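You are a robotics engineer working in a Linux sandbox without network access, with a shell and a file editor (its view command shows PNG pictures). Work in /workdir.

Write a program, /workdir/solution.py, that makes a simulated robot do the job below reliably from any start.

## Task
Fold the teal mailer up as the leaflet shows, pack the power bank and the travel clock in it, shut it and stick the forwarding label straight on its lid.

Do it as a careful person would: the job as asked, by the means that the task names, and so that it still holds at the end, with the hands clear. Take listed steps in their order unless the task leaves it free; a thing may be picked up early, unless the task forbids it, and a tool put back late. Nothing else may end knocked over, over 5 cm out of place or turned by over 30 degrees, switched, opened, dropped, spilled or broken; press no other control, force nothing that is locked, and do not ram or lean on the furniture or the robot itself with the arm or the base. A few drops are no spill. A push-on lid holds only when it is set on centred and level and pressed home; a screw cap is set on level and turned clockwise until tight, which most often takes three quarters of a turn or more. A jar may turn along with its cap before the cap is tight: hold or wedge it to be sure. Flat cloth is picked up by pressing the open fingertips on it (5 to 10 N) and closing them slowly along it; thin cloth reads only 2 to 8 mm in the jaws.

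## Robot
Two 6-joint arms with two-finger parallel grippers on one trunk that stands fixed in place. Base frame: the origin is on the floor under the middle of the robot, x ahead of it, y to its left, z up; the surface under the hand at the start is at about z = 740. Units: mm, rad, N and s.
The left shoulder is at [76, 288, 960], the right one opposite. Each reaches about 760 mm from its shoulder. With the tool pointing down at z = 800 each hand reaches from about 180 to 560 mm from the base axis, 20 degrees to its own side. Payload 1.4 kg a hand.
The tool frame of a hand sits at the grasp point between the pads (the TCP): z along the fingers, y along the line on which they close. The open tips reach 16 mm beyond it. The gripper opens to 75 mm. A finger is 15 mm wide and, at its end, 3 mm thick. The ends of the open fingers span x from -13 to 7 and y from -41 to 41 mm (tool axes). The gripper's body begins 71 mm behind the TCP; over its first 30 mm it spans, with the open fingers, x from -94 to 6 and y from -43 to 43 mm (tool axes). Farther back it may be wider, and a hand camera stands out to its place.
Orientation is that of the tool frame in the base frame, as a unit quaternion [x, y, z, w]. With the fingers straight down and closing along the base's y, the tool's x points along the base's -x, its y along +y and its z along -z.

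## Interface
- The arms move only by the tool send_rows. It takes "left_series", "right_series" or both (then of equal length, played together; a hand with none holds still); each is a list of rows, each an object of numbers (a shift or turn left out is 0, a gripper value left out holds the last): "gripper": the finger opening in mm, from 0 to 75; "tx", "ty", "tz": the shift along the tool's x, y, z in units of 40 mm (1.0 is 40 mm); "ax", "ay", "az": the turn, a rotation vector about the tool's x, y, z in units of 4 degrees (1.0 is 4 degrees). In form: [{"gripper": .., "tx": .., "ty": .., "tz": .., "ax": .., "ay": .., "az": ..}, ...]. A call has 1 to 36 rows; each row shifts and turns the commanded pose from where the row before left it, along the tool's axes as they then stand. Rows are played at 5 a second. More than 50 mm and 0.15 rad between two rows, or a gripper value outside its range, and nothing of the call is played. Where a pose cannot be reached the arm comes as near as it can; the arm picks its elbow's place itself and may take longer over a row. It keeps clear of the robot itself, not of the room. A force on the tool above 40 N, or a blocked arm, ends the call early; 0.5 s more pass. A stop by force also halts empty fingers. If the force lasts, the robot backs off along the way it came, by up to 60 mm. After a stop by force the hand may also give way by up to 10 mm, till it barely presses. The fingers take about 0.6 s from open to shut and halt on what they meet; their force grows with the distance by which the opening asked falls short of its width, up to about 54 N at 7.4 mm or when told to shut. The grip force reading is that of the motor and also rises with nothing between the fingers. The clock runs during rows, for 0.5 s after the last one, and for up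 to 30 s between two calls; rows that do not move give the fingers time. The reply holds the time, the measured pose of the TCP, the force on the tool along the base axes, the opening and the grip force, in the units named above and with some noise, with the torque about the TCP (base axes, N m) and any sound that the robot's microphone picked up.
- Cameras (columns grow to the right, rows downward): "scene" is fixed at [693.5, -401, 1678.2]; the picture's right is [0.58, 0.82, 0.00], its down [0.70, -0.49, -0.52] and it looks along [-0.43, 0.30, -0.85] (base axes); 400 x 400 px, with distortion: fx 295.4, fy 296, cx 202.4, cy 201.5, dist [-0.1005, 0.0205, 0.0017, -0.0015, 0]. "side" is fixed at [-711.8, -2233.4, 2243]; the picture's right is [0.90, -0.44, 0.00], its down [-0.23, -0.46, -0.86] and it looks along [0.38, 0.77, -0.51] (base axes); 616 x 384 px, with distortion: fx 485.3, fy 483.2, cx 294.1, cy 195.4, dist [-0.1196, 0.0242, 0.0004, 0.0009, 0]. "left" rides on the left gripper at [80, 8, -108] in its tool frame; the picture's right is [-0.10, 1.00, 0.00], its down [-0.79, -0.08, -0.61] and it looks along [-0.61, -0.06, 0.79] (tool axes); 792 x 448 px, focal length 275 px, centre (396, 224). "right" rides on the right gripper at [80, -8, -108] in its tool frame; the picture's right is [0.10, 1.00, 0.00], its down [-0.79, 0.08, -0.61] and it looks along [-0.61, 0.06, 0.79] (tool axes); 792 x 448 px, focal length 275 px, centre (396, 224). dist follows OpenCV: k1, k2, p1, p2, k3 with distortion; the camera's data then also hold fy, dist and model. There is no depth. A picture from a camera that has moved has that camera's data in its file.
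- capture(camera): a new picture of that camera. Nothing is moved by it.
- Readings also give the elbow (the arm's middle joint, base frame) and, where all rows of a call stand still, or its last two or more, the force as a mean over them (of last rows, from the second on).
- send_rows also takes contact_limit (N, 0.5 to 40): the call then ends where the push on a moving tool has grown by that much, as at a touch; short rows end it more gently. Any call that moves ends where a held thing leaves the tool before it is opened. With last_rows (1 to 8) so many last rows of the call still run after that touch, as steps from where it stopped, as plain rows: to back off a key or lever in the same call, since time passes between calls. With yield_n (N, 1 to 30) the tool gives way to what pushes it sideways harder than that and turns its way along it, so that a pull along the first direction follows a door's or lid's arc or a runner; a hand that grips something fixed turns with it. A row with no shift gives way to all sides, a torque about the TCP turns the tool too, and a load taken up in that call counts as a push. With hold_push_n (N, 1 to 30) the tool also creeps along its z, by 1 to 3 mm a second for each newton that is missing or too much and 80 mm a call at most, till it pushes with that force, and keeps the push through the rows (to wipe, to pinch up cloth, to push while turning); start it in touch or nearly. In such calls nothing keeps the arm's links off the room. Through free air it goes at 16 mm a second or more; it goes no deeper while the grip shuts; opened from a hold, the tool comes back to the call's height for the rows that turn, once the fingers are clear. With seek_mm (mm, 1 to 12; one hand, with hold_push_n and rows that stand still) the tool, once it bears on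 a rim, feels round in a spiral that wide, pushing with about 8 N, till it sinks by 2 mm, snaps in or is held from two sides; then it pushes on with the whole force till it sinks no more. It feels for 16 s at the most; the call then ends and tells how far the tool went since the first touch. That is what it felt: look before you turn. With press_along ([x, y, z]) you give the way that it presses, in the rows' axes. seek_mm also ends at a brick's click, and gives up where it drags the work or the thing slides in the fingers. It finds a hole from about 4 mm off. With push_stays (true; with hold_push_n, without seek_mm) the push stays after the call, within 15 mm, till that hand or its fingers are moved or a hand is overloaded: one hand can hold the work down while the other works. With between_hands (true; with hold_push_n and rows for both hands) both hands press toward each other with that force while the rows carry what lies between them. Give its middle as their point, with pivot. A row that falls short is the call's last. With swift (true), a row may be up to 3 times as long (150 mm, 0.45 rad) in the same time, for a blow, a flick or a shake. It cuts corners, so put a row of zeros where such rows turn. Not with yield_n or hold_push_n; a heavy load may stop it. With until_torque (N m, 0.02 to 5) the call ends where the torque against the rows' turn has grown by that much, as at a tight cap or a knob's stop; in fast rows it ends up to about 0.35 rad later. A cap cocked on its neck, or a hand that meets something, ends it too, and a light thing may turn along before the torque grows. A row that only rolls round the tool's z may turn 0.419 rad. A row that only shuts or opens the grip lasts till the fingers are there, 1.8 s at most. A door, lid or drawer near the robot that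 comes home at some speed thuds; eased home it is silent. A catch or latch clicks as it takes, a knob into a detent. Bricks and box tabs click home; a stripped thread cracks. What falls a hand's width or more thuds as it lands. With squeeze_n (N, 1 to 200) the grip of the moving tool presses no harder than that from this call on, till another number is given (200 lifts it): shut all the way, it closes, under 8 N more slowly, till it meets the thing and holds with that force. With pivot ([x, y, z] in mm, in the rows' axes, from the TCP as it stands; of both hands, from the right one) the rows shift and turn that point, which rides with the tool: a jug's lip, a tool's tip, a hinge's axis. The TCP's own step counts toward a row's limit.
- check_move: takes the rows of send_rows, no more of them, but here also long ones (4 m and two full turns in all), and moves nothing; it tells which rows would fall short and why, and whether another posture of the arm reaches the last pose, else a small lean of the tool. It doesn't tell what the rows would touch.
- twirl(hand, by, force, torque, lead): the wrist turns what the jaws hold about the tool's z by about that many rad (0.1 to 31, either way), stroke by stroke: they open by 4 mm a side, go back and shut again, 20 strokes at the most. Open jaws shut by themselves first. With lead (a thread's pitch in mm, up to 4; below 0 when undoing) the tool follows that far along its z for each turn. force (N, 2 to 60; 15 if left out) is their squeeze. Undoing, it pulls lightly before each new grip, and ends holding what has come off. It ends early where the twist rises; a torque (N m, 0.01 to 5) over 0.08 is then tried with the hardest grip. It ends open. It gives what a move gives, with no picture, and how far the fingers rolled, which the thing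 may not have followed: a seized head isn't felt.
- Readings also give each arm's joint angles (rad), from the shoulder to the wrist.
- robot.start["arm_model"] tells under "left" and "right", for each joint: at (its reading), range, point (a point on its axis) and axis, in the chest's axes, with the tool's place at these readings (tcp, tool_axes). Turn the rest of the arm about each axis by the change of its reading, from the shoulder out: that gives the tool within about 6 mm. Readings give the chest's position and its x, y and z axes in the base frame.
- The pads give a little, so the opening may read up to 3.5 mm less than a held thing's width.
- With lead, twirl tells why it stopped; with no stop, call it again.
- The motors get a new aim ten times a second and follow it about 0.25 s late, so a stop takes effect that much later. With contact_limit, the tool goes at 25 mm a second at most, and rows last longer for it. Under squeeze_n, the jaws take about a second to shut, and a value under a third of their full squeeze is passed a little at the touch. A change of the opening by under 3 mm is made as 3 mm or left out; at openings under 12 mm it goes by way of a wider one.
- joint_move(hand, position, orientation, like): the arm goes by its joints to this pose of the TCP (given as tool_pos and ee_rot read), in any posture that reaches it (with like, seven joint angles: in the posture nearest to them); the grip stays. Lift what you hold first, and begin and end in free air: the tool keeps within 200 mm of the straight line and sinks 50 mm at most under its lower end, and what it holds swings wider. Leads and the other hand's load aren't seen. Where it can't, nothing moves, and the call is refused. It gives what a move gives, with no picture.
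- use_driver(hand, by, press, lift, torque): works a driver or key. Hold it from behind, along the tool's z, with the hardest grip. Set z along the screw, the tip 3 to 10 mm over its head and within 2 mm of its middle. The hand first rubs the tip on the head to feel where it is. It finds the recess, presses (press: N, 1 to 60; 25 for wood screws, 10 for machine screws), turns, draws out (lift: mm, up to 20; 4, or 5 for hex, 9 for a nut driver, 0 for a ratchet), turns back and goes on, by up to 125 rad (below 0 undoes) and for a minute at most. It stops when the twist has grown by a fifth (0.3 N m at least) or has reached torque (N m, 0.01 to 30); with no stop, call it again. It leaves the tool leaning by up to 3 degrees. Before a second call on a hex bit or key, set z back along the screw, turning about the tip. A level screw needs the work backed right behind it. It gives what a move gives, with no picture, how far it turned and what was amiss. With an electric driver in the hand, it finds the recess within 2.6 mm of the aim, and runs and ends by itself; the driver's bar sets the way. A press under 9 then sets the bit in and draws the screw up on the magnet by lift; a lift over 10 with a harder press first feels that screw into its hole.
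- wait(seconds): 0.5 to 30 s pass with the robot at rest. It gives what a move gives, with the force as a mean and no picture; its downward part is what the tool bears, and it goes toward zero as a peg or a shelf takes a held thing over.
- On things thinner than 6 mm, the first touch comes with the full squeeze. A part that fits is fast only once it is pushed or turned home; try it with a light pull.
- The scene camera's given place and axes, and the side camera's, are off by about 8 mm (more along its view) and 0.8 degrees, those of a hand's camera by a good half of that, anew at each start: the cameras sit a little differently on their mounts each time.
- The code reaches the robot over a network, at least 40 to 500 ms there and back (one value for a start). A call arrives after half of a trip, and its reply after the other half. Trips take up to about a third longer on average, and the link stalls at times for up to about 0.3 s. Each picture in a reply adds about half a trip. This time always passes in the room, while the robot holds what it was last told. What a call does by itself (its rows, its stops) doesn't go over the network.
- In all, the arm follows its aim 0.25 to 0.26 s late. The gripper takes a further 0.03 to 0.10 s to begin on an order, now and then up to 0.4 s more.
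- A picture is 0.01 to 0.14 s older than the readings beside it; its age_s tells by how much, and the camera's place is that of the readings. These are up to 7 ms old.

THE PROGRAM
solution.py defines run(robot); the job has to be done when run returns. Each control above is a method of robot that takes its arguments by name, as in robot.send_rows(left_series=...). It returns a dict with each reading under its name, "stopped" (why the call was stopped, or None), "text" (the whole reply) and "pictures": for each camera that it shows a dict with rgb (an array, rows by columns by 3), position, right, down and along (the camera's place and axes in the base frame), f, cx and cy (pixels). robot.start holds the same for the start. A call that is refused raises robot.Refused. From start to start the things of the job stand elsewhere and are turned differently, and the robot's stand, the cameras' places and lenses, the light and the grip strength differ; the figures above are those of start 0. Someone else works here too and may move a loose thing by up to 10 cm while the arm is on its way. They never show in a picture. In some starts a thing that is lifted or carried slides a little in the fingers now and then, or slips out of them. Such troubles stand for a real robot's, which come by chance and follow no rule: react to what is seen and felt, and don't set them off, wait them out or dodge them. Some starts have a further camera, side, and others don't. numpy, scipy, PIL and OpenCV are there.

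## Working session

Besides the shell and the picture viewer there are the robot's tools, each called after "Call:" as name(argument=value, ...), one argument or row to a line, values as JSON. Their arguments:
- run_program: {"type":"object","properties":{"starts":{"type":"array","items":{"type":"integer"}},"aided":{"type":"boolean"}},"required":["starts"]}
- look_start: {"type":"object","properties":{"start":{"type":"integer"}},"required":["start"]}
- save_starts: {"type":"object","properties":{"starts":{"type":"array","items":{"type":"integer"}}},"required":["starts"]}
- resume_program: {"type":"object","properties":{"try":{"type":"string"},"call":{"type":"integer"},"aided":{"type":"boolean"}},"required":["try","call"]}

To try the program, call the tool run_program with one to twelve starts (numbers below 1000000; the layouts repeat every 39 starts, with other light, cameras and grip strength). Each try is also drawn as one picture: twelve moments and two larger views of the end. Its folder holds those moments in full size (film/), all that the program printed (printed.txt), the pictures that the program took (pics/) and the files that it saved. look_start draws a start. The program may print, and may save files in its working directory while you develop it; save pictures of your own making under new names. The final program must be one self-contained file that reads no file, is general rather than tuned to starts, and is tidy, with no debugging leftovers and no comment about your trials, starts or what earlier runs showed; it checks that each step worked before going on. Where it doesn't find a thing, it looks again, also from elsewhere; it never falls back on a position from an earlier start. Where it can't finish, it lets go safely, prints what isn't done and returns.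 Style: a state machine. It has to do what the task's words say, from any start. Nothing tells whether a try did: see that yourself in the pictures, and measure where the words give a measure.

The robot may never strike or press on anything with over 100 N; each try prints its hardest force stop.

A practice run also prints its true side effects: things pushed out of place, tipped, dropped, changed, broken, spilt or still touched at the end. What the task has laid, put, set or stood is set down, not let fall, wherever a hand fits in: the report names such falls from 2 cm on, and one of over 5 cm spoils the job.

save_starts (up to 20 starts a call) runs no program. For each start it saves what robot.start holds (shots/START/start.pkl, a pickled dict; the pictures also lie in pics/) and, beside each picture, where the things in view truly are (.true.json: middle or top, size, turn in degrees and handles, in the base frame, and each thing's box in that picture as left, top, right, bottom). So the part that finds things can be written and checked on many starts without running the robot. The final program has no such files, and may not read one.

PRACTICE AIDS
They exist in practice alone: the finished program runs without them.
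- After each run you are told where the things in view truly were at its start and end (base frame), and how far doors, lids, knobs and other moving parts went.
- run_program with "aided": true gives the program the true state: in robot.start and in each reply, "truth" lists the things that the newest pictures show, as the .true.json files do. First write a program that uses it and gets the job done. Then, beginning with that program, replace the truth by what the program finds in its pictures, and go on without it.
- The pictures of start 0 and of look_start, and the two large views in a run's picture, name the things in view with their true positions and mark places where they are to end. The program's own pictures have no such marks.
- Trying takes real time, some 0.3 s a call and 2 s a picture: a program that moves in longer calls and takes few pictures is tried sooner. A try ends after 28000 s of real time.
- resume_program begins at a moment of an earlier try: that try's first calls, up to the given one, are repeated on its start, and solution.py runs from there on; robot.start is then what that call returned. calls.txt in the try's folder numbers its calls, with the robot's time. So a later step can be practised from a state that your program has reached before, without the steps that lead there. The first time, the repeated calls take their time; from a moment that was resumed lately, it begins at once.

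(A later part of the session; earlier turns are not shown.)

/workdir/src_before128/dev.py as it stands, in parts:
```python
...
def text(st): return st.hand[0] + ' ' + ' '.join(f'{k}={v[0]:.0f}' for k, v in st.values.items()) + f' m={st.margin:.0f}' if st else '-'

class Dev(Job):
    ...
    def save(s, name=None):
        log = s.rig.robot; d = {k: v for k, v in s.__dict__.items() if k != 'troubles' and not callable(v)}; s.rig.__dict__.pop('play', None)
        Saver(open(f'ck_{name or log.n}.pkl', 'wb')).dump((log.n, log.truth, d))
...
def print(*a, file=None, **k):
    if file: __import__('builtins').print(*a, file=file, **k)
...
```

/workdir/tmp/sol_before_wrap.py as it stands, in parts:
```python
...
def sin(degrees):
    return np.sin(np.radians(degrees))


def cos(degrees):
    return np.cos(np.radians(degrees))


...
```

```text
truly, parts that move: teal mailer left front ear turns from 90 (shut) to 0 (open) degrees: -0 at the start, -55.8 to 172 on the way, 89.5 at the end; teal mailer left outer wall turns from 90 (shut) to 0 (open) degrees: -0 at the start, -0.2 to 90.4 on the way, 89.6 at the end; teal mailer left wall top turns from 90 (shut) to 0 (open) degrees: 0 at the start, -0.2 to 98.9 on the way, 85.8 at the end; teal mailer right front ear turns from 90 (shut) to 0 (open) degrees: -0 at the start, -55.8 to 172 on the way, 89.5 at the end; teal mailer front wall turns from 90 (shut) to 0 (open) degrees: 0 at the start, 0 to 155.7 on the way, 89.4 at the end; teal mailer left inner wall turns from 90 (shut) to 0 (open) degrees: 0 at the start, 0 to 111.4 on the way, 93.5 at the end; teal mailer left back ear turns from 90 (shut) to 0 (open) degrees: 0 at the start, -29.4 to 154.6 on the way, 89.5 at the end; teal mailer right wall top turns from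 90 (shut) to 0 (open) degrees: 0 at the start, 0 to 99.6 on the way, 87.9 at the end

start 203: the program ran to its end; ended at 2011 s after 810 calls; force stops 0; side effects: none; picture: runs/128_start203/film.png
truly, at the start (base frame, mm): teal mailer middle [458.0, 80.0, 741.0], turned 45.0 degrees; power bank middle [518.0, -213.0, 748.0], turned 36.0 degrees; teal mailer inside top [455.0, 83.0, 743.0], turned 45.0 degrees; travel clock middle [386.0, -248.0, 749.0], turned -105.0 degrees; forwarding label middle [404.0, 456.0, 815.0], turned -69.0 degrees; teal mailer lid middle [334.0, 203.0, 741.0], turned to 0.0 degrees (shut 90.0, open 0.0); teal mailer left inner wall middle [326.0, -54.0, 741.0], turned to 0.0 degrees (shut 90.0, open 0.0); teal mailer back wall middle [396.0, 142.0, 741.0], turned to -0.0 degrees (shut 90.0, open 0.0); teal mailer left wall top middle [350.0, -30.0, 741.0], turned to 0.0 degrees (shut 90.0, open 0.0); teal mailer left lid wing middle [263.0, 132.0, 741.0], turned to 0.0 degrees (shut 90.0, open 0.0); teal mailer right lid wing middle [404.0, 274.0, 741.0], turned to 0.0 degrees (shut 90.0, open 0.0); teal mailer left outer wall middle [374.0, -5.0, 741.0], turned to -0.0 degrees (shut 90.0, open 0.0); teal mailer tuck flap middle [275.0, 261.0, 741.0], turned to 0.0 degrees (shut 90.0, open 0.0); teal mailer left back ear middle [319.0, 63.0, 741.0], turned to 0.0 degrees (shut 90.0, open 0.0); teal mailer right back ear middle [474.0, 219.0, 741.0], turned to -0.0 degrees (shut 90.0, open 0.0); teal mailer left front ear middle [443.0, -59.0, 741.0], turned to -0.0 degrees (shut 90.0, open 0.0)
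truly, at the end (base frame, mm): teal mailer middle [433.0, 15.0, 741.0], turned -129.0 degrees; power bank middle [456.0, 32.0, 751.0], turned 51.0 degrees; teal mailer inside top [436.0, 12.0, 743.0], turned -129.0 degrees; travel clock middle [418.0, -18.0, 752.0], turned -129.0 degrees; forwarding label middle [419.0, 2.0, 804.0], turned -129.0 degrees; label feeder middle [446.0, 473.0, 777.0], turned -70.0 degrees; teal mailer right wall top middle [380.0, -52.0, 805.0], turned to 86.5 degrees (shut 90.0, open 0.0); teal mailer right back ear middle [404.0, -71.0, 771.0], turned to 89.5 degrees (shut 90.0, open 0.0); teal mailer right outer wall middle [377.0, -54.0, 773.0], turned to 89.6 degrees (shut 90.0, open 0.0); teal mailer right inner wall middle [382.0, -49.0, 774.0], turned to 92.8 degrees (shut 90.0, open 0.0); teal mailer right lid wing middle [386.0, -46.0, 779.0], turned to 90.8 degrees (shut 90.0, open 0.0); teal mailer right front ear middle [355.0, -31.0, 772.0], turned to 89.5 degrees (shut 90.0, open 0.0); teal mailer front wall middle [389.0, 50.0, 773.0], turned to 89.4 degrees (shut 90.0, open 0.0); teal mailer tuck flap middle [392.0, 49.0, 772.0], turned to 88.2 degrees (shut 90.0, open 0.0); teal mailer left front ear middle [462.0, 101.0, 772.0], turned to 89.5 degrees (shut 90.0, open 0.0); teal mailer left wall top middle [487.0, 81.0, 805.0], turned to 83.1 degrees (shut 90.0, open 0.0)
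truly, parts that move: teal mailer lid turns from 90 (shut) to 0 (open) degrees: 0 at the start, -28.2 to 91.5 on the way, 91.4 at the end; teal mailer left inner wall turns from 90 (shut) to 0 (open) degrees: 0 at the start, 0 to 110.4 on the way, 96.2 at the end; teal mailer back wall turns from 90 (shut) to 0 (open) degrees: -0 at the start, -4.6 to 148.5 on the way, 91 at the end; teal mailer left wall top turns from 90 (shut) to 0 (open) degrees: 0 at the start, -0.2 to 99.2 on the way, 83.1 at the end; teal mailer left lid wing turns from 90 (shut) to 0 (open) degrees: 0 at the start, 0 to 167.5 on the way, 90.1 at the end; teal mailer right lid wing turns from 90 (shut) to 0 (open) degrees: 0 at the start, 0 to 168 on the way, 90.8 at the end; teal mailer left outer wall turns from 90 (shut) to 0 (open) degrees: -0 at the start, -0.2 to 90.4 on the way, 89.6 at the end; teal mailer tuck flap turns from 90 (shut) to 0 (open) degrees: 0 at the start, 0 to 117 on the way, 88.2 at the end

start 204: the program ran to its end; ended at 1914 s after 818 calls; force stops 0; side effects: none; picture: runs/128_start204/film.png
truly, at the start (base frame, mm): teal mailer middle [479.0, -70.0, 741.0], turned -103.0 degrees; power bank middle [702.0, -319.0, 748.0], turned 24.0 degrees; teal mailer inside top [483.0, -71.0, 743.0], turned -103.0 degrees; travel clock middle [575.0, -404.0, 749.0], turned 93.0 degrees; forwarding label middle [551.0, 298.0, 815.0], turned -84.0 degrees; teal mailer right front ear middle [370.0, -158.0, 741.0], turned to -0.0 degrees (shut 90.0, open 0.0); teal mailer right inner wall middle [437.0, -254.0, 741.0], turned to 0.0 degrees (shut 90.0, open 0.0); teal mailer right wall top middle [445.0, -221.0, 741.0], turned to 0.0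 degrees (shut 90.0, open 0.0); teal mailer left front ear middle [419.0, 57.0, 741.0], turned to -0.0 degrees (shut 90.0, open 0.0); teal mailer right outer wall middle [453.0, -187.0, 741.0], turned to -0.0 degrees (shut 90.0, open 0.0); teal mailer front wall middle [394.0, -50.0, 741.0], turned to 0.0 degrees (shut 90.0, open 0.0); teal mailer right back ear middle [539.0, -197.0, 741.0], turned to 0.0 degrees (shut 90.0, open 0.0); teal mailer left outer wall middle [506.0, 47.0, 741.0], turned to -0.0 degrees (shut 90.0, open 0.0); teal mailer left wall top middle [514.0, 81.0, 741.0], turned to 0.0 degrees (shut 90.0, open 0.0); teal mailer left inner wall middle [522.0, 114.0, 741.0], turned to 0.0 degrees (shut 90.0, open 0.0); teal mailer back wall middle [565.0, -90.0, 741.0], turned to -0.0 degrees (shut 90.0, open 0.0)
truly, at the end (base frame, mm): teal mailer middle [437.0, -1.0, 741.0], turned -131.0 degrees; power bank middle [459.0, 22.0, 751.0], turned 50.0 degrees; teal mailer inside top [440.0, -4.0, 743.0], turned -131.0 degrees; travel clock middle [421.0, -27.0, 752.0], turned 50.0 degrees; forwarding label middle [423.0, -17.0, 804.0], turned -130.0 degrees; teal mailer right wall top middle [381.0, -66.0, 805.0], turned to 81.4 degrees (shut 90.0, open 0.0); teal mailer right outer wall middle [379.0, -68.0, 773.0], turned to 89.6 degrees (shut 90.0, open 0.0); teal mailer right back ear middle [405.0, -86.0, 771.0], turned to 89.5 degrees (shut 90.0, open 0.0); teal mailer right inner wall middle [384.0, -63.0, 775.0], turned to 97.9 degrees (shut 90.0, open 0.0); teal mailer right lid wing middle [388.0, -60.0, 779.0], turned to 91.3 degrees (shut 90.0, open 0.0); teal mailer right front ear middle [357.0, -45.0, 772.0], turned to 89.5 degrees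 (shut 90.0, open 0.0); teal mailer front wall middle [394.0, 36.0, 773.0], turned to 89.4 degrees (shut 90.0, open 0.0); teal mailer tuck flap middle [396.0, 34.0, 772.0], turned to 88.2 degrees (shut 90.0, open 0.0); teal mailer left front ear middle [469.0, 84.0, 772.0], turned to 89.5 degrees (shut 90.0, open 0.0); label feeder middle [580.0, 305.0, 777.0], turned -83.0 degrees; teal mailer left wall top middle [493.0, 63.0, 805.0], turned to 83.1 degrees (shut 90.0, open 0.0)
truly, parts that move: teal mailer right front ear turns from 90 (shut) to 0 (open) degrees: -0 at the start, -48.5 to 163.2 on the way, 89.5 at the end; teal mailer right inner wall turns from 90 (shut) to 0 (open) degrees: 0 at the start, 0 to 111.4 on the way, 97.9 at the end; teal mailer right wall top turns from 90 (shut) to 0 (open) degrees: 0 at the start, 0 to 98.9 on the way, 81.4 at the end; teal mailer left front ear turns from 90 (shut) to 0 (open) degrees: -0 at the start, -48.5 to 171.1 on the way, 89.5 at the end; teal mailer right outer wall turns from 90 (shut) to 0 (open) degrees: -0 at the start, -0 to 90.4 on the way, 89.6 at the end; teal mailer front wall turns from 90 (shut) to 0 (open) degrees: 0 at the start, 0 to 153.6 on the way, 89.4 at the end; teal mailer right back ear turns from 90 (shut) to 0 (open) degrees: 0 at the start, -27.8 to 154.7 on the way, 89.5 at the end; teal mailer left outer wall turns from 90 (shut) to 0 (open) degrees: -0 at the start, -0 to 90.4 on the way, 89.6 at the end

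start 205: the program ran to its end; ended at 2296 s after 955 calls; force stops 0; side effects: none; picture: runs/128_start205/film.png
truly, at the start (base frame, mm): teal mailer middle [392.0, -75.0, 741.0], turned 45.0 degrees; power bank middle [610.0, -389.0, 748.0], turned -19.0 degrees; teal mailer inside top [389.0, -72.0, 743.0], turned 45.0 degrees; travel clock middle [425.0, -365.0, 749.0], turned -131.0 degrees; forwarding label middle [349.0, 339.0, 815.0], turned -125.0 degrees; teal mailer lid middle [268.0, 48.0, 741.0], turned to 0.0 degrees (shut 90.0, open 0.0); teal mailer back wall middle [330.0, -13.0, 741.0], turned to -0.0 degrees (shut 90.0, open 0.0); teal mailer tuck flap middle [209.0, 106.0, 741.0], turned to -0.0 degrees (shut 90.0, open 0.0); teal mailer left lid wing middle [198.0, -23.0, 741.0], turned to 0.0 degrees (shut 90.0, open 0.0); teal mailer right lid wing middle [339.0, 120.0, 741.0], turned to 0.0 degrees (shut 90.0, open 0.0); teal mailer left back ear middle [253.0, -92.0, 741.0], turned to 0.0 degrees (shut 90.0, open 0.0); teal mailer right back ear middle [408.0, 64.0, 741.0], turned to -0.0 degrees (shut 90.0, open 0.0); teal mailer left outer wall middle [308.0, -160.0, 741.0], turned to -0.0 degrees (shut 90.0, open 0.0); teal mailer right outer wall middle [477.0, 11.0, 741.0], turned to -0.0 degrees (shut 90.0, open 0.0); teal mailer left wall top middle [283.0, -185.0, 741.0], turned to 0.0 degrees (shut 90.0, open 0.0); teal mailer right wall top middle [501.0, 35.0, 741.0], turned to -0.0 degrees (shut 90.0, open 0.0)
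truly, at the end (base frame, mm): teal mailer middle [432.0, 3.0, 741.0], turned -128.0 degrees; power bank middle [458.0, 22.0, 751.0], turned -130.0 degrees; teal mailer inside top [435.0, 0.0, 743.0], turned -128.0 degrees; travel clock middle [422.0, -31.0, 752.0], turned -130.0 degrees; forwarding label middle [421.0, -7.0, 804.0], turned -128.0 degrees; label feeder middle [366.0, 321.0, 777.0], turned -125.0 degrees; teal mailer right wall top middle [379.0, -64.0, 805.0], turned to 88.1 degrees (shut 90.0, open 0.0); teal mailer right outer wall middle [377.0, -67.0, 773.0], turned to 89.6 degrees (shut 90.0, open 0.0); teal mailer right back ear middle [403.0, -83.0, 771.0], turned to 89.5 degrees (shut 90.0, open 0.0); teal mailer right lid wing middle [385.0, -58.0, 779.0], turned to 90.2 degrees (shut 90.0, open 0.0); teal mailer right front ear middle [354.0, -44.0, 772.0], turned to 89.5 degrees (shut 90.0, open 0.0); teal mailer front wall middle [387.0, 38.0, 773.0], turned to 89.4 degrees (shut 90.0, open 0.0); teal mailer left front ear middle [460.0, 89.0, 772.0], turned to 89.5 degrees (shut 90.0, open 0.0); teal mailer tuck flap middle [390.0, 36.0, 772.0], turned to 88.1 degrees (shut 90.0, open 0.0); teal mailer left wall top middle [485.0, 69.0, 806.0], turned to 73.7 degrees (shut 90.0, open 0.0); teal mailer left inner wall middle [483.0, 66.0, 775.0], turned to 105.4 degrees (shut 90.0, open 0.0)
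truly, parts that move: teal mailer lid turns from 90 (shut) to 0 (open) degrees: 0 at the start, -29.9 to 91.5 on the way, 91.5 at the end; teal mailer back wall turns from 90 (shut) to 0 (open) degrees: -0 at the start, -3.7 to 148.2 on the way, 91 at the end; teal mailer tuck flap turns from 90 (shut) to 0 (open) degrees: -0 at the start, -0 to 125.2 on the way, 88.1 at the end; teal mailer left lid wing turns from 90 (shut) to 0 (open) degrees: 0 at the start, -3.3 to 164.5 on the way, 92.1 at the end; teal mailer right lid wing turns from 90 (shut) to 0 (open) degrees: 0 at the start, 0 to 172 on the way, 90.2 at the end; teal mailer left back ear turns from 90 (shut) to 0 (open) degrees: 0 at the start, -13.3 to 156.6 on the way, 89.5 at the end; teal mailer right back ear turns from 90 (shut) to 0 (open) degrees: -0 at the start, -27.7 to 158.5 on the way, 89.5 at the end; teal mailer left outer wall turns from 90 (shut) to 0 (open) degrees: -0 at the start, -0 to 91 on the way, 89.8 at the end
While rolling in the sides: the tabs did not click home.

start 206: the program ran to its end; ended at 1996 s after 888 calls; force stops 0; side effects: none; picture: runs/128_start206/film.png
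truly, at the start (base frame, mm): teal mailer middle [364.0, -42.0, 741.0], turned -17.0 degrees; power bank middle [398.0, -447.0, 748.0], turned -84.0 degrees; teal mailer inside top [365.0, -38.0, 743.0], turned -17.0 degrees; travel clock middle [387.0, -299.0, 749.0], turned 105.0 degrees; forwarding label middle [273.0, 384.0, 815.0], turned -94.0 degrees; teal mailer left back ear middle [284.0, 73.0, 741.0], turned to 0.0 degrees (shut 90.0, open 0.0); teal mailer left outer wall middle [249.0, -8.0, 741.0], turned to -0.0 degrees (shut 90.0, open 0.0); teal mailer left wall top middle [216.0, 2.0, 741.0], turned to -0.0 degrees (shut 90.0, open 0.0); teal mailer left inner wall middle [183.0, 12.0, 741.0], turned to -0.0 degrees (shut 90.0, open 0.0); teal mailer left lid wing middle [318.0, 154.0, 741.0], turned to 0.0 degrees (shut 90.0, open 0.0); teal mailer back wall middle [389.0, 42.0, 741.0], turned to -0.0 degrees (shut 90.0, open 0.0); teal mailer front wall middle [339.0, -126.0, 741.0], turned to 0.0 degrees (shut 90.0, open 0.0); teal mailer left front ear middle [234.0, -93.0, 741.0], turned to -0.0 degrees (shut 90.0, open 0.0); teal mailer lid middle [414.0, 125.0, 741.0], turned to 0.0 degrees (shut 90.0, open 0.0); teal mailer right front ear middle [444.0, -157.0, 741.0], turned to -0.0 degrees (shut 90.0, open 0.0); teal mailer tuck flap middle [438.0, 204.0, 741.0], turned to 0.0 degrees (shut 90.0, open 0.0)
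truly, at the end (base frame, mm): teal mailer middle [447.0, 15.0, 741.0], turned -127.0 degrees; power bank middle [470.0, 33.0, 751.0], turned -131.0 degrees; teal mailer inside top [450.0, 12.0, 743.0], turned -127.0 degrees; travel clock middle [436.0, -21.0, 752.0], turned 53.0 degrees; forwarding label middle [432.0, 3.0, 804.0], turned -125.0 degrees; label feeder middle [312.0, 380.0, 777.0], turned -94.0 degrees; teal mailer right wall top middle [395.0, -53.0, 805.0], turned to 83.4 degrees (shut 90.0, open 0.0); teal mailer right outer wall middle [393.0, -56.0, 773.0], turned to 89.6 degrees (shut 90.0, open 0.0); teal mailer right back ear middle [420.0, -72.0, 771.0], turned to 89.5 degrees (shut 90.0, open 0.0); teal mailer right inner wall middle [398.0, -50.0, 774.0], turned to 95.9 degrees (shut 90.0, open 0.0); teal mailer right lid wing middle [401.0, -47.0, 779.0], turned to 90.3 degrees (shut 90.0, open 0.0); teal mailer right front ear middle [370.0, -34.0, 772.0], turned to 89.5 degrees (shut 90.0, open 0.0); teal mailer front wall middle [401.0, 49.0, 773.0], turned to 89.4 degrees (shut 90.0, open 0.0); teal mailer tuck flap middle [404.0, 47.0, 772.0], turned to 88.1 degrees (shut 90.0, open 0.0); teal mailer left front ear middle [473.0, 102.0, 772.0], turned to 89.5 degrees (shut 90.0, open 0.0); teal mailer left wall top middle [498.0, 83.0, 805.0], turned to 82.7 degrees (shut 90.0, open 0.0)
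truly, parts that move: teal mailer left back ear turns from 90 (shut) to 0 (open) degrees: 0 at the start, -30.1 to 157.4 on the way, 89.5 at the end; teal mailer left outer wall turns from 90 (shut) to 0 (open) degrees: -0 at the start, -0.1 to 90.4 on the way, 89.6 at the end; teal mailer left wall top turns from 90 (shut) to 0 (open) degrees: -0 at the start, -0.2 to 98.1 on the way, 82.7 at the end; teal mailer left inner wall turns from 90 (shut) to 0 (open) degrees: -0 at the start, -0.1 to 111.1 on the way, 96.6 at the end; teal mailer left lid wing turns from 90 (shut) to 0 (open) degrees: 0 at the start, -3.9 to 167.4 on the way, 89.9 at the end; teal mailer back wall turns from 90 (shut) to 0 (open) degrees: -0 at the start, -3.9 to 148.7 on the way, 90.9 at the end; teal mailer front wall turns from 90 (shut) to 0 (open) degrees: 0 at the start, 0 to 154.9 on the way, 89.4 at the end; teal mailer left front ear turns from 90 (shut) to 0 (open) degrees: -0 at the start, -53 to 165.6 on the way, 89.5 at the end

start 207: the program ran to its end; ended at 1957 s after 852 calls; force stops 0; side effects: none; picture: runs/128_start207/film.png
truly, at the start (base frame, mm): teal mailer middle [288.0, -25.0, 741.0], turned -98.0 degrees; power bank middle [426.0, -331.0, 748.0], turned -103.0 degrees; teal mailer inside top [292.0, -25.0, 743.0], turned -98.0 degrees; travel clock middle [550.0, -218.0, 749.0], turned 86.0 degrees; forwarding label middle [399.0, 234.0, 815.0], turned -55.0 degrees; teal mailer right inner wall middle [262.0, -212.0, 741.0], turned to 0.0 degrees (shut 90.0, open 0.0); teal mailer right back ear middle [359.0, -146.0, 741.0], turned to -0.0 degrees (shut 90.0, open 0.0); teal mailer right wall top middle [267.0,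 -178.0, 741.0], turned to -0.0 degrees (shut 90.0, open 0.0); teal mailer right outer wall middle [272.0, -144.0, 741.0], turned to -0.0 degrees (shut 90.0, open 0.0); teal mailer left front ear middle [218.0, 96.0, 741.0], turned to -0.0 degrees (shut 90.0, open 0.0); teal mailer left outer wall middle [305.0, 94.0, 741.0], turned to -0.0 degrees (shut 90.0, open 0.0); teal mailer right lid wing middle [447.0, -148.0, 741.0], turned to 0.0 degrees (shut 90.0, open 0.0); teal mailer left wall top middle [310.0, 129.0, 741.0], turned to -0.0 degrees (shut 90.0, open 0.0); teal mailer left inner wall middle [315.0, 163.0, 741.0], turned to 0.0 degrees (shut 90.0, open 0.0); teal mailer front wall middle [201.0, -13.0, 741.0], turned to 0.0 degrees (shut 90.0, open 0.0); teal mailer right front ear middle [187.0, -122.0, 741.0], turned to -0.0 degrees (shut 90.0, open 0.0)
truly, at the end (base frame, mm): teal mailer middle [408.0, 10.0, 741.0], turned -126.0 degrees; power bank middle [424.0, 36.0, 751.0], turned -127.0 degrees; travel clock middle [392.0, -19.0, 752.0], turned 55.0 degrees; forwarding label middle [395.0, 1.0, 804.0], turned -127.0 degrees; label feeder middle [403.0, 247.0, 777.0], turned -54.0 degrees; teal mailer right wall top middle [357.0, -58.0, 805.0], turned to 85.8 degrees (shut 90.0, open 0.0); teal mailer right back ear middle [382.0, -77.0, 771.0], turned to 89.5 degrees (shut 90.0, open 0.0); teal mailer right outer wall middle [355.0, -61.0, 773.0], turned to 89.6 degrees (shut 90.0, open 0.0); teal mailer right inner wall middle [360.0, -55.0, 774.0], turned to 93.5 degrees (shut 90.0, open 0.0); teal mailer right lid wing middle [363.0, -52.0, 779.0], turned to 90.9 degrees (shut 90.0, open 0.0); teal mailer left front ear middle [433.0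, 98.0, 772.0], turned to 89.5 degrees (shut 90.0, open 0.0); teal mailer front wall middle [362.0, 44.0, 773.0], turned to 89.3 degrees (shut 90.0, open 0.0); teal mailer tuck flap middle [364.0, 42.0, 772.0], turned to 88.2 degrees (shut 90.0, open 0.0); teal mailer left wall top middle [458.0, 79.0, 805.0], turned to 81.7 degrees (shut 90.0, open 0.0); teal mailer lid middle [408.0, 10.0, 802.0], turned to 91.4 degrees (shut 90.0, open 0.0); teal mailer back wall middle [453.0, -23.0, 773.0], turned to 91.1 degrees (shut 90.0, open 0.0)
truly, parts that move: teal mailer right inner wall turns from 90 (shut) to 0 (open) degrees: 0 at the start, 0 to 110.6 on the way, 93.5 at the end; teal mailer right back ear turns from 90 (shut) to 0 (open) degrees: -0 at the start, -27.6 to 159.2 on the way, 89.5 at the end; teal mailer right wall top turns from 90 (shut) to 0 (open) degrees: -0 at the start, -0.2 to 98.6 on the way, 85.8 at the end; teal mailer right outer wall turns from 90 (shut) to 0 (open) degrees: -0 at the start, -0.1 to 90.4 on the way, 89.6 at the end; teal mailer left front ear turns from 90 (shut) to 0 (open) degrees: -0 at the start, -53 to 167.4 on the way, 89.5 at the end; teal mailer left outer wall turns from 90 (shut) to 0 (open) degrees: -0 at the start, -0.2 to 90.4 on the way, 89.6 at the end; teal mailer right lid wing turns from 90 (shut) to 0 (open) degrees: 0 at the start, 0 to 166.2 on the way, 90.9 at the end; teal mailer left wall top turns from 90 (shut) to 0 (open) degrees: -0 at the start, -0.1 to 94 on the way, 81.7 at the end

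start 208: the program ran to its end; ended at 1903 s after 763 calls; force stops 0; side effects: none; picture: runs/128_start208/film.png
truly, at the start (base frame, mm): teal mailer middle [319.0, 43.0, 741.0], turned -98.0 degrees; power bank middle [480.0, -292.0, 748.0], turned -128.0 degrees; teal mailer inside top [323.0, 43.0, 743.0], turned -98.0 degrees; travel clock middle [643.0, -163.0, 749.0], turned 102.0 degrees; forwarding label middle [335.0, 374.0, 815.0], turned -62.0 degrees; teal mailer left outer wall middle [335.0, 162.0, 741.0], turned to -0.0 degrees (shut 90.0, open 0.0); teal mailer left front ear middle [248.0, 164.0, 741.0], turned to -0.0 degrees (shut 90.0, open 0.0); teal mailer left wall top middle [340.0, 197.0, 741.0], turned to -0.0 degrees (shut 90.0, open 0.0); teal mailer front wall middle [232.0, 55.0, 741.0], turned to 0.0 degrees (shut 90.0, open 0.0); teal mailer left inner wall middle [344.0, 230.0, 741.0], turned to 0.0 degrees (shut 90.0, open 0.0); teal mailer left back ear middle [420.0, 140.0, 741.0], turned to 0.0 degrees (shut 90.0, open 0.0); teal mailer right wall top middle [298.0, -110.0, 741.0], turned to -0.0 degrees (shut 90.0, open 0.0); teal mailer right inner wall middle [294.0, -144.0, 741.0], turned to 0.0 degrees (shut 90.0, open 0.0); teal mailer right outer wall middle [303.0, -76.0, 741.0], turned to -0.0 degrees (shut 90.0, open 0.0); teal mailer back wall middle [406.0, 31.0, 741.0], turned to -0.0 degrees (shut 90.0, open 0.0); teal mailer right back ear middle [390.0, -78.0, 741.0], turned to -0.0 degrees (shut 90.0, open 0.0)
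truly, at the end (base frame, mm): teal mailer middle [427.0, 0.0, 741.0], turned -131.0 degrees; power bank middle [450.0, 18.0, 751.0], turned -132.0 degrees; teal mailer inside top [430.0, -2.0, 743.0], turned -131.0 degrees; travel clock middle [411.0, -28.0, 752.0], turned 49.0 degrees; forwarding label middle [416.0, -13.0, 804.0], turned -131.0 degrees; label feeder middle [376.0, 395.0, 777.0], turned -62.0 degrees; teal mailer right wall top middle [371.0, -64.0, 805.0], turned to 82.4 degrees (shut 90.0, open 0.0); teal mailer right back ear middle [394.0, -84.0, 771.0], turned to 89.5 degrees (shut 90.0, open 0.0); teal mailer right outer wall middle [369.0, -67.0, 773.0], turned to 89.6 degrees (shut 90.0, open 0.0); teal mailer right inner wall middle [373.0, -61.0, 774.0], turned to 96.9 degrees (shut 90.0, open 0.0); teal mailer right lid wing middle [377.0, -59.0, 779.0], turned to 90.1 degrees (shut 90.0, open 0.0); teal mailer right front ear middle [347.0, -43.0, 772.0], turned to 89.5 degrees (shut 90.0, open 0.0); teal mailer front wall middle [384.0, 37.0, 773.0], turned to 89.4 degrees (shut 90.0, open 0.0); teal mailer tuck flap middle [386.0, 35.0, 772.0], turned to 88.1 degrees (shut 90.0, open 0.0); teal mailer left front ear middle [458.0, 85.0, 772.0], turned to 89.5 degrees (shut 90.0, open 0.0); teal mailer left wall top middle [482.0, 65.0, 805.0], turned to 84.0 degrees (shut 90.0, open 0.0)
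truly, parts that move: teal mailer left outer wall turns from 90 (shut) to 0 (open) degrees: -0 at the start, -0.2 to 90.4 on the way, 89.6 at the end; teal mailer left front ear turns from 90 (shut) to 0 (open) degrees: -0 at the start, -51.7 to 169 on the way, 89.5 at the end; teal mailer left wall top turns from 90 (shut) to 0 (open) degrees: -0 at the start, -0.2 to 99.4 on the way, 84 at the end; teal mailer front wall turns from 90 (shut) to 0 (open) degrees: 0 at the start, 0 to 154.4 on the way, 89.4 at the end; teal mailer left inner wall turns from 90 (shut) to 0 (open) degrees: 0 at the start, 0 to 110.5 on the way, 95.4 at the end; teal mailer left back ear turns from 90 (shut) to 0 (open) degrees: 0 at the start, -27.9 to 160.2 on the way, 89.5 at the end; teal mailer right wall top turns from 90 (shut) to 0 (open) degrees: -0 at the start, -0.2 to 99.5 on the way, 82.4 at the end; teal mailer right inner wall turns from 90 (shut) to 0 (open) degrees: 0 at the start, -0.1 to 111.3 on the way, 96.9 at the end

start 209: the program ran to its end; ended at 2128 s after 845 calls; force stops 0; side effects: none; picture: runs/128_start209/film.png
truly, at the start (base frame, mm): teal mailer middle [329.0, 78.0, 741.0], turned -43.0 degrees; power bank middle [543.0, -220.0, 748.0], turned 126.0 degrees; teal mailer inside top [332.0, 81.0, 743.0], turned -43.0 degrees; travel clock middle [297.0, -249.0, 749.0], turned 152.0 degrees; forwarding label middle [433.0, 411.0, 815.0], turned -112.0 degrees; teal mailer left back ear middle [309.0, 216.0, 741.0], turned to 0.0 degrees (shut 90.0, open 0.0); teal mailer left lid wing middle [376.0, 274.0, 741.0], turned to 0.0 degrees (shut 90.0, open 0.0); teal mailer back wall middle [390.0, 142.0, 741.0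], turned to -0.0 degrees (shut 90.0, open 0.0); teal mailer left outer wall middle [242.0, 160.0, 741.0], turned to 0.0 degrees (shut 90.0, open 0.0); teal mailer lid middle [449.0, 205.0, 741.0], turned to 0.0 degrees (shut 90.0, open 0.0); teal mailer left wall top middle [217.0, 184.0, 741.0], turned to -0.0 degrees (shut 90.0, open 0.0); teal mailer left inner wall middle [192.0, 207.0, 741.0], turned to -0.0 degrees (shut 90.0, open 0.0); teal mailer right front ear middle [350.0, -61.0, 741.0], turned to -0.0 degrees (shut 90.0, open 0.0); teal mailer front wall middle [269.0, 14.0, 741.0], turned to 0.0 degrees (shut 90.0, open 0.0); teal mailer tuck flap middle [506.0, 265.0, 741.0], turned to 0.0 degrees (shut 90.0, open 0.0); teal mailer left front ear middle [190.0, 90.0, 741.0], turned to -0.0 degrees (shut 90.0, open 0.0)
truly, at the end (base frame, mm): teal mailer middle [432.0, 20.0, 741.0], turned -129.0 degrees; power bank middle [458.0, 41.0, 751.0], turned 50.0 degrees; travel clock middle [418.0, -9.0, 752.0], turned 52.0 degrees; forwarding label middle [419.0, 8.0, 804.0], turned -129.0 degrees; label feeder middle [478.0, 393.0, 777.0], turned -112.0 degrees; teal mailer right wall top middle [379.0, -46.0, 805.0], turned to 81.9 degrees (shut 90.0, open 0.0); teal mailer right outer wall middle [377.0, -49.0, 773.0], turned to 89.6 degrees (shut 90.0, open 0.0); teal mailer right inner wall middle [382.0, -43.0, 774.0], turned to 97.4 degrees (shut 90.0, open 0.0); teal mailer front wall middle [388.0, 56.0, 773.0], turned to 89.4 degrees (shut 90.0, open 0.0); teal mailer tuck flap middle [390.0, 54.0, 772.0], turned to 88.1 degrees (shut 90.0, open 0.0); teal mailer left wall top middle [485.0, 87.0, 805.0], turned to 81.6 degrees (shut 90.0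, open 0.0); teal mailer left lid wing middle [481.0, 80.0, 779.0], turned to 91.0 degrees (shut 90.0, open 0.0); teal mailer left outer wall middle [488.0, 90.0, 773.0], turned to 89.6 degrees (shut 90.0, open 0.0); teal mailer left inner wall middle [483.0, 84.0, 775.0], turned to 97.7 degrees (shut 90.0, open 0.0); teal mailer lid middle [433.0, 20.0, 802.0], turned to 91.4 degrees (shut 90.0, open 0.0); teal mailer back wall middle [476.0, -15.0, 773.0], turned to 91.0 degrees (shut 90.0, open 0.0)
truly, parts that move: teal mailer left back ear turns from 90 (shut) to 0 (open) degrees: 0 at the start, -26.4 to 157.8 on the way, 89.5 at the end; teal mailer left lid wing turns from 90 (shut) to 0 (open) degrees: 0 at the start, 0 to 167.5 on the way, 91 at the end; teal mailer back wall turns from 90 (shut) to 0 (open) degrees: -0 at the start, -4.1 to 147.2 on the way, 91 at the end; teal mailer left outer wall turns from 90 (shut) to 0 (open) degrees: 0 at the start, -0.1 to 90.4 on the way, 89.6 at the end; teal mailer lid turns from 90 (shut) to 0 (open) degrees: 0 at the start, -25.6 to 91.5 on the way, 91.4 at the end; teal mailer left wall top turns from 90 (shut) to 0 (open) degrees: -0 at the start, -0.2 to 98.4 on the way, 81.6 at the end; teal mailer left inner wall turns from 90 (shut) to 0 (open) degrees: -0 at the start, -0 to 111.7 on the way, 97.7 at the end; teal mailer right front ear turns from 90 (shut) to 0 (open) degrees: -0 at the start, -54.2 to 172 on the way, 89.5 at the end
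While raising a front ear: the power bank is not in the fingers.
While packing the power bank and the travel clock: the travel clock is not in the fingers.

start 210: the program ran to its end; ended at 2324 s after 906 calls; force stops 0; side effects: none; picture: runs/128_start210/film.png
truly, at the start (base frame, mm): teal mailer middle [446.0, 79.0, 741.0], turned -3.0 degrees; power bank middle [509.0, -249.0, 748.0], turned -55.0 degrees; teal mailer inside top [446.0, 83.0, 743.0], turned -3.0 degrees; travel clock middle [343.0, -341.0, 749.0], turned -69.0 degrees; forwarding label middle [330.0, 414.0, 815.0], turned -68.0 degrees; teal mailer left front ear middle [331.0, -2.0, 741.0], turned to -0.0 degrees (shut 90.0, open 0.0); teal mailer front wall middle [441.0, -9.0, 741.0], turned to 0.0 degrees (shut 90.0, open 0.0); teal mailer left inner wall middle [257.0, 89.0, 741.0], turned to 0.0 degrees (shut 90.0, open 0.0); teal mailer left wall top middle [291.0, 87.0, 741.0], turned to 0.0 degrees (shut 90.0, open 0.0); teal mailer left outer wall middle [326.0, 85.0, 741.0], turned to -0.0 degrees (shut 90.0, open 0.0); teal mailer left back ear middle [341.0, 171.0, 741.0], turned to 0.0 degrees (shut 90.0, open 0.0); teal mailer left lid wing middle [355.0, 259.0, 741.0], turned to 0.0 degrees (shut 90.0, open 0.0); teal mailer right front ear middle [551.0, -14.0, 741.0], turned to -0.0 degrees (shut 90.0, open 0.0); teal mailer back wall middle [451.0, 167.0, 741.0], turned to -0.0 degrees (shut 90.0, open 0.0); teal mailer lid middle [455.0, 253.0, 741.0], turned to 0.0 degrees (shut 90.0, open 0.0); teal mailer right outer wall middle [566.0, 72.0, 741.0], turned to -0.0 degrees (shut 90.0, open 0.0)
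truly, at the end (base frame, mm): teal mailer middle [440.0, 5.0, 741.0], turned -133.0 degrees; power bank middle [470.0, 23.0, 751.0], turned -135.0 degrees; teal mailer inside top [443.0, 3.0, 743.0], turned -133.0 degrees; travel clock middle [426.0, -23.0, 752.0], turned -133.0 degrees; forwarding label middle [425.0, -8.0, 804.0], turned -133.0 degrees; label feeder middle [373.0, 432.0, 777.0], turned -68.0 degrees; teal mailer right wall top middle [382.0, -57.0, 805.0], turned to 83.0 degrees (shut 90.0, open 0.0); teal mailer right back ear middle [405.0, -78.0, 771.0], turned to 89.5 degrees (shut 90.0, open 0.0); teal mailer right outer wall middle [380.0, -60.0, 773.0], turned to 89.6 degrees (shut 90.0, open 0.0); teal mailer right inner wall middle [385.0, -54.0, 774.0], turned to 96.3 degrees (shut 90.0, open 0.0); teal mailer right lid wing middle [389.0, -52.0, 779.0], turned to 91.3 degrees (shut 90.0, open 0.0); teal mailer right front ear middle [359.0, -36.0, 772.0], turned to 89.5 degrees (shut 90.0, open 0.0); teal mailer front wall middle [399.0, 44.0, 773.0], turned to 89.4 degrees (shut 90.0, open 0.0); teal mailer tuck flap middle [401.0, 42.0, 772.0], turned to 88.2 degrees (shut 90.0, open 0.0); teal mailer left front ear middle [475.0, 89.0, 772.0], turned to 89.5 degrees (shut 90.0, open 0.0); teal mailer left wall top middle [498.0, 68.0, 805.0], turned to 84.3 degrees (shut 90.0, open 0.0)
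truly, parts that move: teal mailer left front ear turns from 90 (shut) to 0 (open) degrees: -0 at the start, -49.1 to 171.9 on the way, 89.5 at the end; teal mailer front wall turns from 90 (shut) to 0 (open) degrees: 0 at the start, 0 to 153.8 on the way, 89.4 at the end; teal mailer left inner wall turns from 90 (shut) to 0 (open) degrees: 0 at the start, 0 to 110.4 on the way, 95 at the end; teal mailer left wall top turns from 90 (shut) to 0 (open) degrees: 0 at the start, -0.2 to 99.1 on the way, 84.3 at the end; teal mailer left outer wall turns from 90 (shut) to 0 (open) degrees: -0 at the start, -0.2 to 90.4 on the way, 89.6 at the end; teal mailer left back ear turns from 90 (shut) to 0 (open) degrees: 0 at the start, -29.9 to 153.8 on the way, 89.5 at the end; teal mailer left lid wing turns from 90 (shut) to 0 (open) degrees: 0 at the start, 0 to 172 on the way, 89.1 at the end; teal mailer right front ear turns from 90 (shut) to 0 (open) degrees: -0 at the start, -49.2 to 172 on the way, 89.5 at the end
While folding the back wall: the right arm cannot reach that far.

start 211: the program ran to its end; ended at 1930 s after 844 calls; force stops 0; side effects: none; picture: runs/128_start211/film.png
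truly, at the start (base frame, mm): teal mailer middle [461.0, 49.0, 741.0], turned -101.0 degrees; power bank middle [460.0, -263.0, 748.0], turned 132.0 degrees; teal mailer inside top [465.0, 48.0, 743.0], turned -101.0 degrees; travel clock middle [686.0, -264.0, 749.0], turned 80.0 degrees; forwarding label middle [543.0, 396.0, 815.0], turned -95.0 degrees; teal mailer front wall middle [375.0, 67.0, 741.0], turned to 0.0 degrees (shut 90.0, open 0.0); teal mailer left front ear middle [398.0, 174.0, 741.0], turned to -0.0 degrees (shut 90.0, open 0.0); teal mailer left outer wall middle [485.0, 167.0, 741.0], turned to -0.0 degrees (shut 90.0, open 0.0); teal mailer right front ear middle [354.0, -41.0, 741.0], turned to -0.0 degrees (shut 90.0, open 0.0); teal mailer left wall top middle [492.0, 201.0, 741.0], turned to -0.0 degrees (shut 90.0, open 0.0); teal mailer left inner wall middle [498.0, 235.0, 741.0], turned to 0.0 degrees (shut 90.0, open 0.0); teal mailer right outer wall middle [437.0, -68.0, 741.0], turned to -0.0 degrees (shut 90.0, open 0.0); teal mailer left back ear middle [568.0, 140.0, 741.0], turned to 0.0 degrees (shut 90.0, open 0.0); teal mailer back wall middle [547.0, 32.0, 741.0], turned to -0.0 degrees (shut 90.0, open 0.0); teal mailer right wall top middle [430.0, -103.0, 741.0], turned to -0.0 degrees (shut 90.0, open 0.0); teal mailer right inner wall middle [423.0, -136.0, 741.0], turned to 0.0 degrees (shut 90.0, open 0.0)
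truly, at the end (base frame, mm): teal mailer middle [422.0, 15.0, 741.0], turned -130.0 degrees; power bank middle [445.0, 32.0, 751.0], turned 50.0 degrees; teal mailer inside top [425.0, 12.0, 743.0], turned -130.0 degrees; travel clock middle [407.0, -15.0, 752.0], turned 52.0 degrees; forwarding label middle [411.0, 2.0, 805.0], turned -130.0 degrees; teal mailer right wall top middle [368.0, -51.0, 805.0], turned to 83.0 degrees (shut 90.0, open 0.0); teal mailer right back ear middle [392.0, -70.0, 771.0], turned to 89.5 degrees (shut 90.0, open 0.0); teal mailer right outer wall middle [366.0, -53.0, 773.0], turned to 89.6 degrees (shut 90.0, open 0.0); teal mailer right inner wall middle [370.0, -48.0, 774.0], turned to 96.3 degrees (shut 90.0, open 0.0); teal mailer right lid wing middle [374.0, -45.0, 779.0], turned to 91.7 degrees (shut 90.0, open 0.0); teal mailer right front ear middle [343.0, -31.0, 772.0], turned to 89.5 degrees (shut 90.0, open 0.0); teal mailer front wall middle [378.0, 51.0, 773.0], turned to 89.3 degrees (shut 90.0, open 0.0); teal mailer tuck flap middle [380.0, 49.0, 772.0], turned to 88.2 degrees (shut 90.0, open 0.0); teal mailer left front ear middle [452.0, 101.0, 772.0], turned to 89.5 degrees (shut 90.0, open 0.0); teal mailer left wall top middle [476.0, 81.0, 805.0], turned to 84.6 degrees (shut 90.0, open 0.0); teal mailer left lid wing middle [472.0, 73.0, 779.0], turned to 91.0 degrees (shut 90.0, open 0.0)
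truly, parts that move: teal mailer front wall turns from 90 (shut) to 0 (open) degrees: 0 at the start, 0 to 155.3 on the way, 89.3 at the end; teal mailer left front ear turns from 90 (shut) to 0 (open) degrees: -0 at the start, -54.4 to 165.6 on the way, 89.5 at the end; teal mailer left outer wall turns from 90 (shut) to 0 (open) degrees: -0 at the start, -7.8 to 90.4 on the way, 89.6 at the end; teal mailer right front ear turns from 90 (shut) to 0 (open) degrees: -0 at the start, -54.5 to 172 on the way, 89.5 at the end; teal mailer left wall top turns from 90 (shut) to 0 (open) degrees: -0 at the start, -0.2 to 98.7 on the way, 84.6 at the end; teal mailer left inner wall turns from 90 (shut) to 0 (open) degrees: 0 at the start, 0 to 111.2 on the way, 94.7 at the end; teal mailer right outer wall turns from 90 (shut) to 0 (open) degrees: -0 at the start, -0.1 to 90.4 on the way, 89.6 at the end; teal mailer left back ear turns from 90 (shut) to 0 (open) degrees: 0 at the start, -29.3 to 162.4 on the way, 89.5 at the end
```

```bash
cd /workdir && md5sum solution.py && for d in runs/128_start*; do echo "== $d: $(cat $d/printed.txt | tr '\n' ' ')"; done; ls runs/128_start200 runs/128_start200/film; python3 -c "
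from PIL import Image
print(Image.open('runs/128_start200/film.png').size)
import glob
for f in sorted(glob.glob('runs/128_start200/film/*')): 
    if f.endswith('png'): print(f, Image.open(f).size)"
```

```text
2db790f2088a832f51324e194cfeaf11  solution.py
== runs/128_start200: 
== runs/128_start201: 
== runs/128_start202: 
== runs/128_start203: 
== runs/128_start204: 
== runs/128_start205: While rolling in the sides: the tabs did not click home. 
== runs/128_start206: 
== runs/128_start207: 
== runs/128_start208: 
== runs/128_start209: While raising a front ear: the power bank is not in the fingers. While packing the power bank and the travel clock: the travel clock is not in the fingers. 
== runs/128_start210: While folding the back wall: the right arm cannot reach that far. 
== runs/128_start211: 
runs/128_start200:
calls.txt
film
film.png
pics
printed.txt
solution.py

runs/128_start200/film:
00_0s.png
01_65s.png
02_124s.png
03_180s.png
04_273s.png
05_395s.png
06_571s.png
07_796s.png
08_1097s.png
09_1287s.png
10_1506s.png
11_1727s.png
(1280, 1000)
runs/128_start200/film/00_0s.png (640, 400)
runs/128_start200/film/01_65s.png (640, 400)
runs/128_start200/film/02_124s.png (640, 400)
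runs/128_start200/film/03_180s.png (640, 400)
runs/128_start200/film/04_273s.png (640, 400)
runs/128_start200/film/05_395s.png (640, 400)
runs/128_start200/film/06_571s.png (640, 400)
runs/128_start200/film/07_796s.png (640, 400)
runs/128_start200/film/08_1097s.png (640, 400)
runs/128_start200/film/09_1287s.png (640, 400)
runs/128_start200/film/10_1506s.png (640, 400)
runs/128_start200/film/11_1727s.png (640, 400)
```

View /workdir/runs/128_start209/film.png

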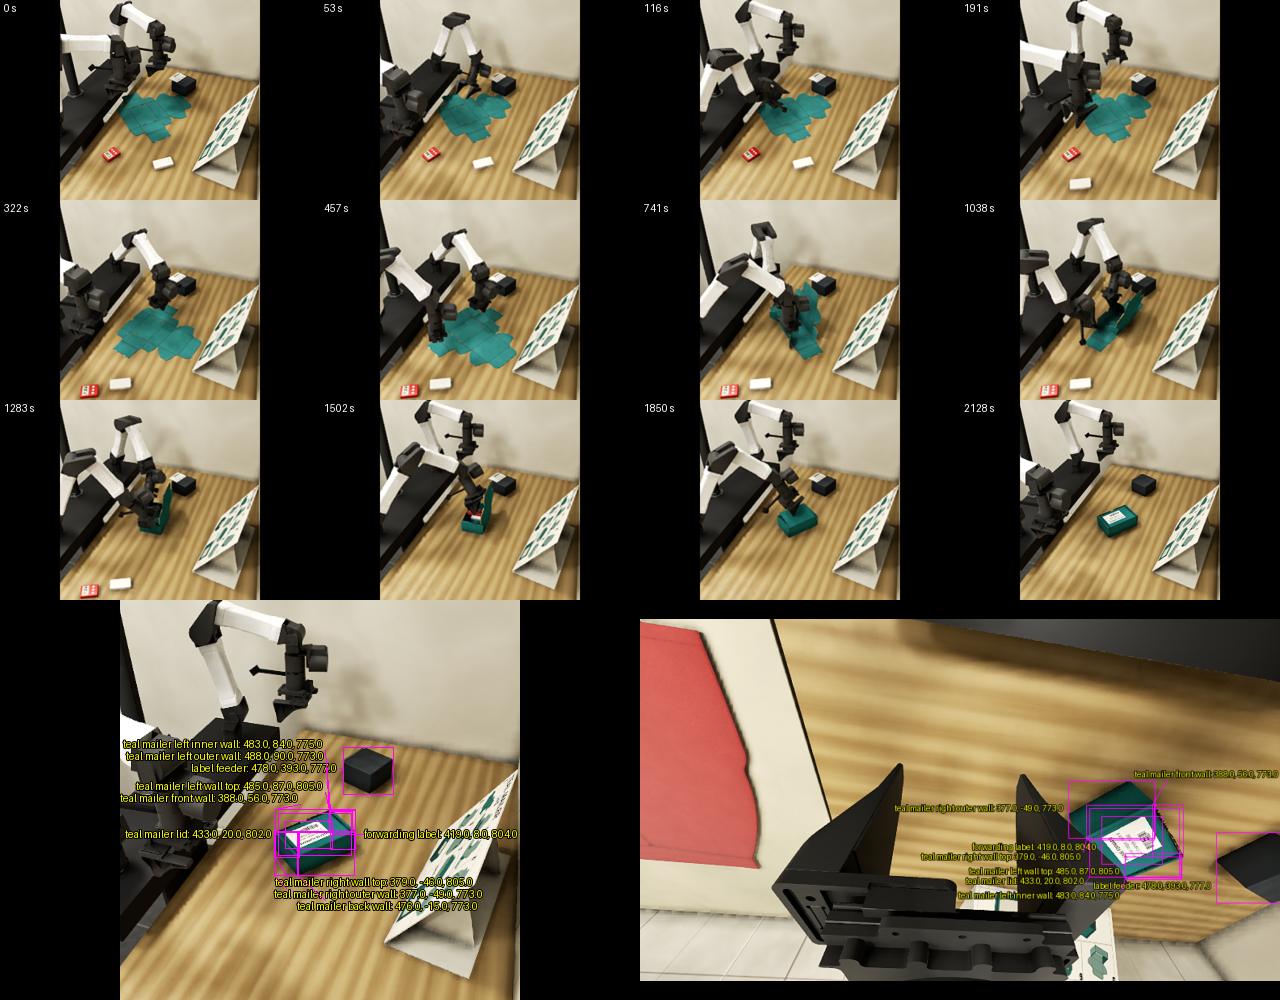

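```bash
cd /workdir && python3 - <<'E'
from PIL import Image, ImageDraw
import glob
W=Image.new('RGB',(4*400,3*330))
for i,s in enumerate(range(200,212)):
    f=sorted(glob.glob(f'runs/128_start{s}/film/11_*.png'))[0]
    im=Image.open(f).convert('RGB').crop((120+110,150,120+330,331)).resize((400,330),Image.LANCZOS)
    ImageDraw.Draw(im).text((4,4),str(s),fill=(255,255,0))
    W.paste(im,(i%4*400,i//4*330))
W.save('tmp/ends128.png')
import numpy as np
D={200:((421,10,-131),(441,29),(406,-22),(410,-2,-132)),201:((424,-24,-131),(448,-5),(409,-56),(413,-36,-129)),202:((426,9,-128),(452,29),(413,-19),(414,0,-128)),
203:((433,15,-129),(456,32),(418,-18),(419,2,-129)),204:((437,-1,-131),(459,22),(421,-27),(423,-17,-130)),205:((432,3,-128),(458,22),(422,-31),(421,-7,-128)),
206:((447,15,-127),(470,33),(436,-21),(432,3,-125)),207:((408,10,-126),(424,36),(392,-19),(395,1,-127)),208:((427,0,-131),(450,18),(411,-28),(416,-13,-131)),
209:((432,20,-129),(458,41),(418,-9),(419,8,-129)),210:((440,5,-133),(470,23),(426,-23),(425,-8,-133)),211:((422,15,-130),(445,32),(407,-15),(411,2,-130))}
for s,(b,p,c,l) in D.items():
    a=np.radians(b[2]);R=np.array([[np.cos(a),np.sin(a)],[-np.sin(a),np.cos(a)]])
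    f=lambda q:(R@(np.array(q[:2])-b[:2])).round()
    print(s,'bank',f(p),'clock',f(c),'label',f(l),'skew',l[2]-b[2])
E
grep -n "LABEL_PLACE =\|^LABEL\b\|LABEL =\|WALL =\|WALL,.*=" src/*.py | head; head -3 runs/128_start209/calls.txt | cut -c1-300; grep -ciE "click" runs/128_start2*/calls.txt; grep -iE "thud|left the|slip|stopped|blocked" runs/128_start2*/calls.txt | cut -c1-260 | head -30
```

```text
200 bank [-27.   3.] clock [34. 10.] label [16. -0.] skew -1
201 bank [-30.   6.] clock [34. 10.] label [16. -0.] skew 2
202 bank [-32.   8.] clock [30.  7.] label [14. -4.] skew 0
203 bank [-28.   7.] clock [35.  9.] label [19. -3.] skew 0
204 bank [-32.   2.] clock [30.  5.] label [21. -0.] skew 1
205 bank [-31.   9.] clock [33. 13.] label [15. -3.] skew 0
206 bank [-28.   8.] clock [35. 13.] label [19. -5.] skew 2
207 bank [-30.  -2.] clock [33.  4.] label [15. -5.] skew -1
208 bank [-29.   6.] clock [32.  6.] label [17.  0.] skew 0
209 bank [-33.   7.] clock [31.  7.] label [18. -3.] skew 0
210 bank [-34.  10.] clock [30.  9.] label [20. -2.] skew 0
211 bank [-28.   7.] clock [33.  8.] label [17. -0.] skew 0
src/job.py:17:    PEEL_LABEL = 'peeling off the label'
src/job.py:18:    LAY_LABEL = 'laying the label on the lid'
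src/job.py:19:    PRESS_LABEL = 'pressing the label down'
src/model.py:9:WALL = 63.0
src/repertoire.py:61:PRESS_LID = Fold([Family(press_stroke(BLANK.names, WALL, 40.0, 12.0), x=[0], y=[-38], facing=ROUND, lean=(0, 15, 30))],
src/strokes.py:349:LABEL = np.array([35.0, 50.0])
src/strokes.py:352:LABEL_PLACE = frame(rot_z(-90), (17.0, 1.0, LID_TOP))
1 3.9 s send_rows
2 4.2 s capture
3 4.7 s capture
runs/128_start200/calls.txt:0
runs/128_start201/calls.txt:0
runs/128_start202/calls.txt:0
runs/128_start203/calls.txt:0
runs/128_start204/calls.txt:0
runs/128_start205/calls.txt:0
runs/128_start206/calls.txt:0
runs/128_start207/calls.txt:0
runs/128_start208/calls.txt:0
runs/128_start209/calls.txt:0
runs/128_start210/calls.txt:0
runs/128_start211/calls.txt:0
```

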